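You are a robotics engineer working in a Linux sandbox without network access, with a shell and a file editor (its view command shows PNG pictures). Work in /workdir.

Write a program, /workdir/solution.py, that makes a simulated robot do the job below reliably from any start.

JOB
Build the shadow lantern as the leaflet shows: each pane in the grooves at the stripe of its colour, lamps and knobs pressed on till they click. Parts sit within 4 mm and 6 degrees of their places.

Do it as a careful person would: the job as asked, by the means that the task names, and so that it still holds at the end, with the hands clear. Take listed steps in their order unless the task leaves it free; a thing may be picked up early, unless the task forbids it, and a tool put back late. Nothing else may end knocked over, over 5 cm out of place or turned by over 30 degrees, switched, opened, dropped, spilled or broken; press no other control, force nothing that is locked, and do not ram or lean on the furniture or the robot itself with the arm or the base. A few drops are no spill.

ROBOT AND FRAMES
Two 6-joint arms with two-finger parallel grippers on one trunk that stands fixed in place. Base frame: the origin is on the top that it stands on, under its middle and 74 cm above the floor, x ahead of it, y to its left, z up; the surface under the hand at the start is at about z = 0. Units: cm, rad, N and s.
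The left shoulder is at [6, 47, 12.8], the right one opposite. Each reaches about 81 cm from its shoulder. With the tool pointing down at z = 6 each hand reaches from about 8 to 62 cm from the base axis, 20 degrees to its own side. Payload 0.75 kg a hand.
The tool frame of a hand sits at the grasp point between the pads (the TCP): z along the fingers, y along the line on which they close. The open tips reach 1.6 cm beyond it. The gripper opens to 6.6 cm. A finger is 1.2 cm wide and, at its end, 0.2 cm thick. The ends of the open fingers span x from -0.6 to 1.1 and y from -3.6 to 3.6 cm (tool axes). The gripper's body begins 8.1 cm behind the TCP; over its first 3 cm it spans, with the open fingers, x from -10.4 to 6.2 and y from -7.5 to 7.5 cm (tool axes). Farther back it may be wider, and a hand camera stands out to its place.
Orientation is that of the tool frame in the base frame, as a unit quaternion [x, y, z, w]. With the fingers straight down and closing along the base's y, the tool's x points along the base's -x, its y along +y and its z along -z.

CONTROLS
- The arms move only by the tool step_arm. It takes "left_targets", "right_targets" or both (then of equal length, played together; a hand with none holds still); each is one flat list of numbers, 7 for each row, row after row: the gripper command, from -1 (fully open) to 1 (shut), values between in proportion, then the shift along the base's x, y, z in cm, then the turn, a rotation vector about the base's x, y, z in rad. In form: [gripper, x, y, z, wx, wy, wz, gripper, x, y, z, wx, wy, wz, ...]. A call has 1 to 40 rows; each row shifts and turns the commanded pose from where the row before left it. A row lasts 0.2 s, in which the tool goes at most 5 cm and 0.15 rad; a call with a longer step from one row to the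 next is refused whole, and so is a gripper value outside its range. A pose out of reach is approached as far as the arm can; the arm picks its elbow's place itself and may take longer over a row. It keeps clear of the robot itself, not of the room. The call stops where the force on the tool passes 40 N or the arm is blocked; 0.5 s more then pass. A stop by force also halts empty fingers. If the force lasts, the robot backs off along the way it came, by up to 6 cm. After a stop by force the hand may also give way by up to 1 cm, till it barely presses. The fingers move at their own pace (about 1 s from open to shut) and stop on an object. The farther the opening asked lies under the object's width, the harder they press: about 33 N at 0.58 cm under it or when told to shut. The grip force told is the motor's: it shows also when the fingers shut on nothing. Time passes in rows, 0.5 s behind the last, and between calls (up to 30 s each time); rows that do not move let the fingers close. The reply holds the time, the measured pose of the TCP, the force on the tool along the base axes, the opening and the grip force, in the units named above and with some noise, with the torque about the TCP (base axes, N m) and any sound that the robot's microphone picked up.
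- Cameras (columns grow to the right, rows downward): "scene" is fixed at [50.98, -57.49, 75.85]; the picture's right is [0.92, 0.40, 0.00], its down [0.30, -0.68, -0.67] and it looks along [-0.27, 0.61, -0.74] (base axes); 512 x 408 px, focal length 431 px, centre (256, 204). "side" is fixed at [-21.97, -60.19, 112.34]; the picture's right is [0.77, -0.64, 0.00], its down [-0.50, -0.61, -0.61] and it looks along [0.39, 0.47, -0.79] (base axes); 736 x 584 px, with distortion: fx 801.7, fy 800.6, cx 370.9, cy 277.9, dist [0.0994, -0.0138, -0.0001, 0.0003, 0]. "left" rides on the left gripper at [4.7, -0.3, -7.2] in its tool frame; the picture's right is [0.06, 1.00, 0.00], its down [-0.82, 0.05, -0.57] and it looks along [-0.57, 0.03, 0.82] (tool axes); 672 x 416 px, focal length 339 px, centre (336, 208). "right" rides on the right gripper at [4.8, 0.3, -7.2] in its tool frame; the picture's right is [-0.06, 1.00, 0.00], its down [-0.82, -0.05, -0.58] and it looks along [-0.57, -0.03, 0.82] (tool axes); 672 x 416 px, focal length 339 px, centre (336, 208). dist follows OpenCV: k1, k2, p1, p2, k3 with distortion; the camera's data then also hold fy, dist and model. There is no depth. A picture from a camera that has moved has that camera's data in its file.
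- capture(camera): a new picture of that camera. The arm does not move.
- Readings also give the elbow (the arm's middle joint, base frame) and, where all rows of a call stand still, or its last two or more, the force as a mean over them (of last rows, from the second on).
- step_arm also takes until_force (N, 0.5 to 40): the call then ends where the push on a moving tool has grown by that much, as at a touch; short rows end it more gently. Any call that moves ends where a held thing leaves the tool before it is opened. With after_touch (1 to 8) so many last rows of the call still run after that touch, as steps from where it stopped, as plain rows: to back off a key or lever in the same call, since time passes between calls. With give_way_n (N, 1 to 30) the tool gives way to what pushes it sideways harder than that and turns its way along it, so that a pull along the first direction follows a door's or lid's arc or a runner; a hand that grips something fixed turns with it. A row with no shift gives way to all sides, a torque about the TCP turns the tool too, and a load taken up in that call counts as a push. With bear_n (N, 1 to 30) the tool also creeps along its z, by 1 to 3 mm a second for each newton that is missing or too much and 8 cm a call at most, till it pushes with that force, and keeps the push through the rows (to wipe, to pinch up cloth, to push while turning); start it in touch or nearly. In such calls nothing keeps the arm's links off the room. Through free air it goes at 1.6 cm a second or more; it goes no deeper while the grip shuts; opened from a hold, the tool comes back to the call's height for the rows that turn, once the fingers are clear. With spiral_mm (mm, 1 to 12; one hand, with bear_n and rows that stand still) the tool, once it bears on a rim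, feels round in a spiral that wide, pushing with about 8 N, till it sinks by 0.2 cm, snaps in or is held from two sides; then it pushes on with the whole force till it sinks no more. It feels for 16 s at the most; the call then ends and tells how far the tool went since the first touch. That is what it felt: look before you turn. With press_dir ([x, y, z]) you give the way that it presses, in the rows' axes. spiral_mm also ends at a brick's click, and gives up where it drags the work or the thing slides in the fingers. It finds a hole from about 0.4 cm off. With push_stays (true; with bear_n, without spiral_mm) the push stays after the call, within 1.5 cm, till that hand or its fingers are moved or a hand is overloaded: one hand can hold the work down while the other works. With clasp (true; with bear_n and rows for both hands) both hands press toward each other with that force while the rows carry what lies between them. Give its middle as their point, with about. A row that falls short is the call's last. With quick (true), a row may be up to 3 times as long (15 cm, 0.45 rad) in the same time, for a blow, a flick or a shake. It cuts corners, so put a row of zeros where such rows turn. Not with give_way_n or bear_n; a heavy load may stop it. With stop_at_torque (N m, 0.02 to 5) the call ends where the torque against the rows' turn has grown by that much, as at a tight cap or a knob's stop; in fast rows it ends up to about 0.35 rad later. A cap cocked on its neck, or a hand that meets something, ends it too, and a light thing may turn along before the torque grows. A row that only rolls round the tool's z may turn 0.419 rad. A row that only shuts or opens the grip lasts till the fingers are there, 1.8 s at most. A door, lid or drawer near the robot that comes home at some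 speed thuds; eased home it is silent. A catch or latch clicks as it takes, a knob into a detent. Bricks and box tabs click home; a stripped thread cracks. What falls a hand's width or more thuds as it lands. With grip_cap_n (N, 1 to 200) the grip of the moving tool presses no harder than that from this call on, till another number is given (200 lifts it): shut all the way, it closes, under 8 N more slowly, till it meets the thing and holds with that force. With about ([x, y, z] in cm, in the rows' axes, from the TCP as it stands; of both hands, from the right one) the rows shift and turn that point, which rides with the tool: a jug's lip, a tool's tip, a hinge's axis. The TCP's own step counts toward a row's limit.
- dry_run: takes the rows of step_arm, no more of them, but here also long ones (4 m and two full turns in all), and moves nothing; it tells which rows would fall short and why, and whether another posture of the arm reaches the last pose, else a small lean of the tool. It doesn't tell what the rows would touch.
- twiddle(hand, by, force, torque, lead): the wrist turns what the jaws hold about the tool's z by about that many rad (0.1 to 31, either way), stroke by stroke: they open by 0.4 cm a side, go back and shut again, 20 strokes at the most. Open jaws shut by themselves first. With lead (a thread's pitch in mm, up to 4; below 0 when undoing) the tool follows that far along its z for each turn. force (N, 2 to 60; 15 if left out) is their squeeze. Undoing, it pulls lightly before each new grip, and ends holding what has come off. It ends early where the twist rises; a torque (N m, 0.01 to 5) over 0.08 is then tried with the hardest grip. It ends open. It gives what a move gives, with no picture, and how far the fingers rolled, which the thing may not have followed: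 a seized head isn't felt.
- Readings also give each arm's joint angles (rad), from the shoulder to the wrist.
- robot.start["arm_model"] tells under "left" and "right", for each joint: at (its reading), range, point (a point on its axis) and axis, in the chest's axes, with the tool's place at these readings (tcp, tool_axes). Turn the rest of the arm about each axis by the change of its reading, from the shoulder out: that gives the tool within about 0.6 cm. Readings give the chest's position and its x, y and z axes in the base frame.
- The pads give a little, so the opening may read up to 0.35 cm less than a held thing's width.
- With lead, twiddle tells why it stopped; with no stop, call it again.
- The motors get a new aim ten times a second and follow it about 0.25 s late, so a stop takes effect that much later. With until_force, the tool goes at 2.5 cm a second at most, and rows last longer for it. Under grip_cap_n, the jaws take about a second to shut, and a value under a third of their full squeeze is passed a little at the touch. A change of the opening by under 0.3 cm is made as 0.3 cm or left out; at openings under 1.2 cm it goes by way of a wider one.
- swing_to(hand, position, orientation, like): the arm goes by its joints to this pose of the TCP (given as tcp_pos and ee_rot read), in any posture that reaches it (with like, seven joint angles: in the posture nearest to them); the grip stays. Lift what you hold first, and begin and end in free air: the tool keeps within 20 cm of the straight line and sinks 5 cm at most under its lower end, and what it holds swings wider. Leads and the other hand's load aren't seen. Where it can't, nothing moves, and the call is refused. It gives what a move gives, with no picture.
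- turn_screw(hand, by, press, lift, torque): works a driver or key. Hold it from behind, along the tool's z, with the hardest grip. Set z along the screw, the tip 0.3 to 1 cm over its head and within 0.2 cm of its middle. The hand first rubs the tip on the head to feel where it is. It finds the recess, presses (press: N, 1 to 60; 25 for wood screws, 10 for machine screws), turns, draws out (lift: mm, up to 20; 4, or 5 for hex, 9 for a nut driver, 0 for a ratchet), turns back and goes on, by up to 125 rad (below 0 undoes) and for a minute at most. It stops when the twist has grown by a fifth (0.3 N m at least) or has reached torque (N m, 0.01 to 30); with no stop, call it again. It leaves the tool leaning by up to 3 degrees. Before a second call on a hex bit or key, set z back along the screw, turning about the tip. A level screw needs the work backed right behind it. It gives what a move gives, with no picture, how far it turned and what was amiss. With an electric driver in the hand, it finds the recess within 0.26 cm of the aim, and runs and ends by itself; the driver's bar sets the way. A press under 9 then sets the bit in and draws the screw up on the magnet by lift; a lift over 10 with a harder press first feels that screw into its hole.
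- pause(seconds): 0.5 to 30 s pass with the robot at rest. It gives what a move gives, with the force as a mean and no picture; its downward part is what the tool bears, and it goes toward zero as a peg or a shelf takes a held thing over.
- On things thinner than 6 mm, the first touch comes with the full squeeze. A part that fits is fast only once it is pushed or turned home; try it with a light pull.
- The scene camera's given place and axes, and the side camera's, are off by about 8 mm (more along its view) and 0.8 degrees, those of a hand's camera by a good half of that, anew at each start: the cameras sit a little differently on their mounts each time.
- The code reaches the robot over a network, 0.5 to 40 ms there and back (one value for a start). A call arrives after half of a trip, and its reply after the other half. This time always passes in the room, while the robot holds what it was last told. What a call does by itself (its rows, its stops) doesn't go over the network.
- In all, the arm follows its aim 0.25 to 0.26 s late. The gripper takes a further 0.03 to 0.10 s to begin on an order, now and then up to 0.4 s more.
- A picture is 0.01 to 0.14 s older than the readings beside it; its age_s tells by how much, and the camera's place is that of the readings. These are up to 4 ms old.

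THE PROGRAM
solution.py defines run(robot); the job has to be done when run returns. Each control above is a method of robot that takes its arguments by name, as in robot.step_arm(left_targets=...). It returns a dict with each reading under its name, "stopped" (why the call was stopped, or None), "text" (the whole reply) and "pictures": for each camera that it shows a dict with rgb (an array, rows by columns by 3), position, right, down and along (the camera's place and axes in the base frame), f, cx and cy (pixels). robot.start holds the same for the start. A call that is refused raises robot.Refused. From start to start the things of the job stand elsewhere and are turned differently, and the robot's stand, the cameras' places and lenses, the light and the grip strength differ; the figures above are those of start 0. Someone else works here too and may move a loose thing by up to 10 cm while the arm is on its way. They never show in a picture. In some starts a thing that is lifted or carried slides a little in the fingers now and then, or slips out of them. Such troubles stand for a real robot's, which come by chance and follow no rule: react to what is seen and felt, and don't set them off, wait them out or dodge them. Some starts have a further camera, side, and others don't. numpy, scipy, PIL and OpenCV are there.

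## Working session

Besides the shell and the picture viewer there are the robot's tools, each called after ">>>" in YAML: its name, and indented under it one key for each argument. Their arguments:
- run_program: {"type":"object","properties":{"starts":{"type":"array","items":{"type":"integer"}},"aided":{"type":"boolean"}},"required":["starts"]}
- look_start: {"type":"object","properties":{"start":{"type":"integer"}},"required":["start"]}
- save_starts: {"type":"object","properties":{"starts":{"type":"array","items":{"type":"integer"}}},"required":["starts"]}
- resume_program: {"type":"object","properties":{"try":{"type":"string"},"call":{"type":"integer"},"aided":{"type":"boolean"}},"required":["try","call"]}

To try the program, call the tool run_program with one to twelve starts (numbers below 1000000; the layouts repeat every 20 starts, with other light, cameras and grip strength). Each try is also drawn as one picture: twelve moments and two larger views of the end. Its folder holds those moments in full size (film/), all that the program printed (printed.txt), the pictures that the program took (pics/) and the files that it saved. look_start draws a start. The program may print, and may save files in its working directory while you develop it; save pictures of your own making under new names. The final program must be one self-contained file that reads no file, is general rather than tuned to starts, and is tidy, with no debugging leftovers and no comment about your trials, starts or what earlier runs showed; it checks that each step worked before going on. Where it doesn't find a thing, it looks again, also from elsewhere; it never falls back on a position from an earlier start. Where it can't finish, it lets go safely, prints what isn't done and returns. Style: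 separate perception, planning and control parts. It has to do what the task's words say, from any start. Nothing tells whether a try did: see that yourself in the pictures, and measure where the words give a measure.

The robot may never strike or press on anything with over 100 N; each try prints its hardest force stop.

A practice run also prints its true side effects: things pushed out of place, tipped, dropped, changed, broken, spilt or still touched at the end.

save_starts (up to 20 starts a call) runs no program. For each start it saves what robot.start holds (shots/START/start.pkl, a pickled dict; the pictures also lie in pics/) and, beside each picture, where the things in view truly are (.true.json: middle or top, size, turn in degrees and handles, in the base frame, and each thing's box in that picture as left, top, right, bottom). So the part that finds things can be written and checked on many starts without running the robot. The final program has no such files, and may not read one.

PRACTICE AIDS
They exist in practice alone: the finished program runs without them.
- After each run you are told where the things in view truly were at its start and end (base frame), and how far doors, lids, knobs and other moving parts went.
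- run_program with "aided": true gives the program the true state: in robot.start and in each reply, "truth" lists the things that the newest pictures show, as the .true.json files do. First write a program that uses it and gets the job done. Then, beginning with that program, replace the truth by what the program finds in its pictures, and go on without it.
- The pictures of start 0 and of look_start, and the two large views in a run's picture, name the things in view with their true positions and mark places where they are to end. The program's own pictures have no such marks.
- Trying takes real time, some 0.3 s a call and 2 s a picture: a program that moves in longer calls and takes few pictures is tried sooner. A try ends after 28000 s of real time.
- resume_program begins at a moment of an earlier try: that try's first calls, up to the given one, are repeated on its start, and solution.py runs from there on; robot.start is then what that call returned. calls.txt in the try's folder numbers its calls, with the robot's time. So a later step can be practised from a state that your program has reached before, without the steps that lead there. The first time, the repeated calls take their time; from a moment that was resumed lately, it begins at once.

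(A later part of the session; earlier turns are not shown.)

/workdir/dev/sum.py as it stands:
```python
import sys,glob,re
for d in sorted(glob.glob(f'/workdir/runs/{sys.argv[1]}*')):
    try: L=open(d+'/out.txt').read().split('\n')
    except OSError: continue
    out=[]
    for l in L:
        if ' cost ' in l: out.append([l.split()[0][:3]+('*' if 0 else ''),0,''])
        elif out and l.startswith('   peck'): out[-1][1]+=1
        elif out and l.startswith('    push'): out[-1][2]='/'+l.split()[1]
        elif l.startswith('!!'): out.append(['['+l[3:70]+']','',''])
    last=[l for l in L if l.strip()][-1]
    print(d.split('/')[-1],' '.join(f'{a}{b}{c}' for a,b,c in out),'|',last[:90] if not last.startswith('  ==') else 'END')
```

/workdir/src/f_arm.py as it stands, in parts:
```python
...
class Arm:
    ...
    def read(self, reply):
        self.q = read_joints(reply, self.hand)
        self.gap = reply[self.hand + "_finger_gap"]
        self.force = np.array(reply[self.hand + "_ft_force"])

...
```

>>> run_program:
  starts: [300,303,306,309,312,315]
  aided: true

```text
start 300: the program ran to its end; ended at 1403 s after 713 calls; force stops 0; side effects: none; picture: runs/027_start300/film.png
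truly, at the start (base frame, cm): lantern base middle [31.1, -4.4, 1.9], turned 171.0 degrees; bamboo spindle middle [37.0, -34.5, 7.2], turned -90.0 degrees; picture drum middle [28.0, -34.5, 3.9], turned -90.0 degrees; vane wheel middle [19.0, -33.5, 1.7], turned -90.0 degrees; lantern post middle [39.5, 25.0, 8.2], turned -90.0 degrees; lantern post middle [39.5, 20.0, 8.2], turned -90.0 degrees; lantern post middle [39.5, 15.0, 8.2], turned -90.0 degrees; lantern post middle [39.5, 10.0, 8.2], turned -90.0 degrees; red lantern pane middle [24.9, -23.0, 6.1], turned -90.0 degrees; yellow lantern pane middle [29.9, -23.0, 6.1], turned -90.0 degrees; red lantern pane middle [34.9, -23.0, 6.1], turned -90.0 degrees; yellow lantern pane middle [39.9, -23.0, 6.1], turned -90.0 degrees; lantern top frame middle [24.5, 12.8, 1.6], turned -90.0 degrees; little lamp middle [18.0, -19.0, 1.8], turned -90.0 degrees; little lamp middle [18.0, -23.5, 1.8], turned -90.0 degrees; gold knob middle [18.5, 26.0, 1.7], turned -90.0 degrees
truly, at the end (base frame, cm): lantern base middle [31.1, -4.4, 1.9], turned 171.0 degrees; bamboo spindle middle [31.1, -4.4, 7.1], turned -37.0 degrees; picture drum middle [31.1, -4.5, 8.5], turned -78.0 degrees; vane wheel middle [31.1, -4.5, 12.5], turned -98.0 degrees; lantern post middle [35.2, -10.1, 8.1], turned 171.0 degrees; lantern post middle [27.0, 1.2, 8.1], turned 171.0 degrees; lantern post middle [36.8, -0.4, 8.1], turned -99.0 degrees; lantern post middle [25.5, -8.5, 8.1], turned -99.0 degrees; red lantern pane middle [31.9, 0.4, 7.8], turned 171.0 degrees; yellow lantern pane middle [36.0, -5.2, 7.8], turned -99.0 degrees; red lantern pane middle [30.3, -9.3, 7.8], turned 170.0 degrees; yellow lantern pane middle [26.2, -3.7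, 7.8], turned -99.0 degrees; lantern top frame middle [31.1, -4.4, 13.8], turned -99.0 degrees; little lamp middle [29.4, -4.2, 4.2], turned -78.0 degrees; little lamp middle [32.8, -4.7, 4.2], turned -58.0 degrees; gold knob middle [17.9, 25.4, 1.7], turned -89.0 degrees
time 1936.5370154380798

start 303: the program ran to its end; ended at 1529 s after 800 calls; force stops 0; side effects: none; picture: runs/027_start303/film.png
truly, at the start (base frame, cm): lantern base middle [36.1, -0.7, 1.9], turned 0.0 degrees; bamboo spindle middle [41.7, -31.2, 7.2], turned -91.0 degrees; picture drum middle [32.7, -31.1, 3.9], turned -91.0 degrees; vane wheel middle [23.7, -30.0, 1.7], turned -91.0 degrees; lantern post middle [44.5, 30.0, 8.2], turned -90.0 degrees; lantern post middle [44.5, 25.0, 8.2], turned -90.0 degrees; lantern post middle [44.5, 20.0, 8.2], turned -90.0 degrees; lantern post middle [44.5, 15.0, 8.2], turned -90.0 degrees; red lantern pane middle [29.8, -19.6, 6.1], turned -91.0 degrees; yellow lantern pane middle [34.8, -19.6, 6.1], turned -91.0 degrees; red lantern pane middle [39.8, -19.7, 6.1], turned -91.0 degrees; yellow lantern pane middle [44.8, -19.7, 6.1], turned -91.0 degrees; lantern top frame middle [29.5, 17.8, 1.6], turned -90.0 degrees; little lamp middle [22.9, -15.5, 1.8], turned -91.0 degrees; little lamp middle [22.9, -20.0, 1.8], turned -91.0 degrees; gold knob middle [23.5, 31.0, 1.7], turned -90.0 degrees
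truly, at the end (base frame, cm): lantern base middle [36.0, -0.8, 1.9], turned 0.0 degrees; bamboo spindle middle [36.0, -0.8, 7.1], turned -48.0 degrees; picture drum middle [36.0, -0.8, 8.5], turned -71.0 degrees; vane wheel middle [36.0, -0.8, 12.5], turned -74.0 degrees; lantern post middle [40.8, -5.7, 8.1], turned -180.0 degrees; lantern post middle [31.1, -5.6, 8.1], turned 180.0 degrees; lantern post middle [31.1, 4.1, 8.1], turned 180.0 degrees; lantern post middle [40.9, 4.1, 8.1], turned -91.0 degrees; red lantern pane middle [36.1, 4.2, 7.8], turned 0.0 degrees; yellow lantern pane middle [31.1, -0.8, 7.8], turned -91.0 degrees; red lantern pane middle [36.0, -5.7, 7.8], turned 180.0 degrees; yellow lantern pane middle [40.9, -0.8, 7.8], turned -90.0 degrees; lantern top frame middle [36.0, -0.8, 13.8], turned -90.0 degrees; little lamp middle [34.2, -0.8, 4.2], turned -73.0 degrees; little lamp middle [37.7, -0.8, 4.2], turned -53.0 degrees; gold knob middle [31.2, 4.1, 15.5], turned -110.0 degrees
time 2146.9873270988464

start 306: the program ran to its end; ended at 1439 s after 719 calls; force stops 0; side effects: none; picture: runs/027_start306/film.png
truly, at the start (base frame, cm): lantern base middle [30.9, -5.6, 1.9], turned -178.0 degrees; bamboo spindle middle [42.0, -34.5, 7.2], turned -90.0 degrees; picture drum middle [33.0, -34.5, 3.9], turned -90.0 degrees; vane wheel middle [24.0, -33.5, 1.7], turned -90.0 degrees; lantern post middle [44.5, 25.0, 8.2], turned -90.0 degrees; lantern post middle [44.5, 20.0, 8.2], turned -90.0 degrees; lantern post middle [44.5, 15.0, 8.2], turned -90.0 degrees; lantern post middle [44.5, 10.0, 8.2], turned -90.0 degrees; red lantern pane middle [29.9, -23.0, 6.1], turned -90.0 degrees; yellow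 lantern pane middle [34.9, -23.0, 6.1], turned -90.0 degrees; red lantern pane middle [39.9, -23.0, 6.1], turned -90.0 degrees; yellow lantern pane middle [44.9, -23.0, 6.1], turned -90.0 degrees; lantern top frame middle [29.5, 12.8, 1.6], turned -90.0 degrees; little lamp middle [23.0, -19.0, 1.8], turned -90.0 degrees; little lamp middle [23.0, -23.5, 1.8], turned -90.0 degrees; gold knob middle [23.5, 26.0, 1.7], turned -90.0 degrees
truly, at the end (base frame, cm): lantern base middle [30.9, -5.6, 1.9], turned -178.0 degrees; bamboo spindle middle [30.9, -5.6, 7.1], turned -46.0 degrees; picture drum middle [31.0, -5.6, 8.5], turned -48.0 degrees; vane wheel middle [30.9, -5.6, 12.5], turned -88.0 degrees; lantern post middle [36.0, -10.4, 8.1], turned -178.0 degrees; lantern post middle [26.1, -10.7, 8.1], turned -178.0 degrees; lantern post middle [25.8, -0.9, 8.1], turned -178.0 degrees; lantern post middle [35.7, -0.6, 8.1], turned -88.0 degrees; red lantern pane middle [30.7, -0.8, 7.8], turned -178.0 degrees; yellow lantern pane middle [35.8, -5.5, 7.8], turned -88.0 degrees; red lantern pane middle [31.0, -10.6, 7.8], turned -179.0 degrees; yellow lantern pane middle [26.0, -5.8, 7.8], turned -89.0 degrees; lantern top frame middle [30.9, -5.6, 13.8], turned 2.0 degrees; little lamp middle [29.2, -5.7, 4.2], turned -68.0 degrees; little lamp middle [32.7, -5.6, 4.2], turned -48.0 degrees; gold knob middle [25.8, -0.8, 15.5], turned -67.0 degrees
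time 2061.0223729610443

start 309: the program ran to its end; ended at 1400 s after 667 calls; force stops 0; side effects: none; picture: runs/027_start309/film.png
truly, at the start (base frame, cm): lantern base middle [24.5, -5.0, 1.9], turned -8.0 degrees; bamboo spindle middle [42.0, -34.5, 7.2], turned -90.0 degrees; picture drum middle [33.0, -34.5, 3.9], turned -90.0 degrees; vane wheel middle [24.0, -33.5, 1.7], turned -90.0 degrees; lantern post middle [44.5, 25.0, 8.2], turned -90.0 degrees; lantern post middle [44.5, 20.0, 8.2], turned -90.0 degrees; lantern post middle [44.5, 15.0, 8.2], turned -90.0 degrees; lantern post middle [44.5, 10.0, 8.2], turned -90.0 degrees; red lantern pane middle [29.9, -23.0, 6.1], turned -90.0 degrees; yellow lantern pane middle [34.9, -23.0, 6.1], turned -90.0 degrees; red lantern pane middle [39.9, -23.0, 6.1], turned -90.0 degrees; yellow lantern pane middle [44.9, -23.0, 6.1], turned -90.0 degrees; lantern top frame middle [29.5, 12.8, 1.6], turned -90.0 degrees; little lamp middle [23.0, -19.0, 1.8], turned -90.0 degrees; little lamp middle [23.0, -23.5, 1.8], turned -90.0 degrees; gold knob middle [23.5, 26.0, 1.7], turned -90.0 degrees
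truly, at the end (base frame, cm): lantern base middle [24.5, -5.0, 1.9], turned -8.0 degrees; bamboo spindle middle [24.5, -5.0, 7.1], turned -35.0 degrees; picture drum middle [24.5, -5.0, 8.5], turned -38.0 degrees; vane wheel middle [24.6, -5.0, 12.5], turned 2.0 degrees; lantern post middle [28.7, -10.6, 8.1], turned 172.0 degrees; lantern post middle [19.0, -9.2, 8.1], turned 172.0 degrees; lantern post middle [30.1, -0.9, 8.1], turned -98.0 degrees; lantern post middle [20.4, 0.5, 8.1], turned 172.0 degrees; red lantern pane middle [25.2, -0.2, 7.8], turned 172.0 degrees; yellow lantern pane middle [29.3, -5.8, 7.8], turned -98.0 degrees; red lantern pane middle [23.8, -9.9, 7.8], turned 172.0 degrees; yellow lantern pane middle [19.6, -4.4, 7.8], turned -98.0 degrees; lantern top frame middle [24.5, -5.0, 13.8], turned -98.0 degrees; little lamp middle [26.2, -5.3, 4.2], turned -57.0 degrees; little lamp middle [22.8, -4.8, 4.2], turned -76.0 degrees; gold knob middle [30.1, -0.9, 15.5], turned -97.0 degrees
time 1960.8376550674438

start 312: the program ran to its end; ended at 1353 s after 676 calls; force stops 0; side effects: none; picture: runs/027_start312/film.png
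truly, at the start (base frame, cm): lantern base middle [28.1, -4.3, 1.9], turned -102.0 degrees; bamboo spindle middle [37.0, -34.5, 7.2], turned -90.0 degrees; picture drum middle [28.0, -34.5, 3.9], turned -90.0 degrees; vane wheel middle [19.0, -33.5, 1.7], turned -90.0 degrees; lantern post middle [39.7, 25.1, 8.2], turned -90.0 degrees; lantern post middle [39.6, 20.1, 8.2], turned -90.0 degrees; lantern post middle [39.6, 15.1, 8.2], turned -90.0 degrees; lantern post middle [39.6, 10.1, 8.2], turned -90.0 degrees; red lantern pane middle [24.9, -23.0, 6.1], turned -90.0 degrees; yellow lantern pane middle [29.9, -23.0, 6.1], turned -90.0 degrees; red lantern pane middle [34.9, -23.0, 6.1], turned -90.0 degrees; yellow lantern pane middle [39.9, -23.0, 6.1], turned -90.0 degrees; lantern top frame middle [24.6, 13.0, 1.6], turned -90.0 degrees; little lamp middle [18.0, -19.0, 1.8], turned -90.0 degrees; little lamp middle [18.0, -23.5, 1.8], turned -90.0 degrees; gold knob middle [18.7, 26.2, 1.7], turned -90.0 degrees
truly, at the end (base frame, cm): lantern base middle [28.0, -4.4, 1.9], turned -101.0 degrees; bamboo spindle middle [28.1, -4.4, 7.1], turned -50.0 degrees; picture drum middle [28.1, -4.4, 8.5], turned -50.0 degrees; vane wheel middle [28.1, -4.4, 12.5], turned -90.0 degrees; lantern post middle [31.9, -10.2, 8.1], turned 169.0 degrees; lantern post middle [22.3, -8.2, 8.1], turned 169.0 degrees; lantern post middle [24.2, 1.4, 8.1], turned 169.0 degrees; lantern post middle [33.8, -0.6, 8.1], turned -101.0 degrees; red lantern pane middle [32.9, -5.4, 7.8], turned -102.0 degrees; yellow lantern pane middle [27.1, -9.2, 7.8], turned 169.0 degrees; red lantern pane middle [23.2, -3.4, 7.8], turned -102.0 degrees; yellow lantern pane middle [29.0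, 0.4, 7.8], turned -11.0 degrees; lantern top frame middle [28.1, -4.5, 13.8], turned -102.0 degrees; little lamp middle [27.7, -6.1, 4.2], turned -48.0 degrees; little lamp middle [28.4, -2.7, 4.2], turned -48.0 degrees; gold knob middle [22.3, -8.2, 15.5], turned -110.0 degrees
time 1895.894777059555

start 315: the program ran to its end; ended at 2037 s after 1092 calls; force stops 0; side effects: none; picture: runs/027_start315/film.png
truly, at the start (base frame, cm): lantern base middle [19.3, -4.8, 1.9], turned -96.0 degrees; bamboo spindle middle [37.0, -34.5, 7.2], turned -90.0 degrees; picture drum middle [28.0, -34.5, 3.9], turned -90.0 degrees; vane wheel middle [19.0, -33.5, 1.7], turned -90.0 degrees; lantern post middle [39.5, 25.0, 8.2], turned -90.0 degrees; lantern post middle [39.5, 20.0, 8.2], turned -90.0 degrees; lantern post middle [39.5, 15.0, 8.2], turned -90.0 degrees; lantern post middle [39.5, 10.0, 8.2], turned -90.0 degrees; red lantern pane middle [24.9, -23.0, 6.1], turned -90.0 degrees; yellow lantern pane middle [29.9, -23.0, 6.1], turned -90.0 degrees; red lantern pane middle [34.9, -23.0, 6.1], turned -90.0 degrees; yellow lantern pane middle [39.9, -23.0, 6.1], turned -90.0 degrees; lantern top frame middle [24.5, 12.8, 1.6], turned -90.0 degrees; little lamp middle [18.0, -19.0, 1.8], turned -90.0 degrees; little lamp middle [18.0, -23.5, 1.8], turned -90.0 degrees; gold knob middle [18.5, 26.0, 1.7], turned -90.0 degrees
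truly, at the end (base frame, cm): lantern base middle [17.5, -6.0, 1.9], turned -90.0 degrees; bamboo spindle middle [17.5, -6.1, 7.1], turned -44.0 degrees; picture drum middle [17.5, -6.0, 8.5], turned -51.0 degrees; vane wheel middle [17.5, -6.0, 12.5], turned -24.0 degrees; lantern post middle [22.4, -11.0, 8.1], turned -180.0 degrees; lantern post middle [12.6, -1.1, 8.1], turned -180.0 degrees; lantern post middle [22.4, -1.2, 8.1], turned -90.0 degrees; lantern post middle [12.6, -11.0, 8.1], turned -90.0 degrees; red lantern pane middle [17.1, -16.5, 2.1], turned 90.0 degrees; yellow lantern pane middle [17.5, -1.1, 7.8], turned 180.0 degrees; red lantern pane middle [12.6, -6.0, 7.8], turned -90.0 degrees; yellow lantern pane middle [17.5, -11.0, 7.8], turned -180.0 degrees; lantern top frame middle [17.5, -6.1, 13.8], turned -90.0 degrees; little lamp middle [17.5, -7.8, 4.2], turned -41.0 degrees; little lamp middle [17.5, -4.3, 4.2], turned -40.0 degrees; gold knob middle [22.4, -1.2, 15.5], turned -100.0 degrees
time 3277.0753061771393
```

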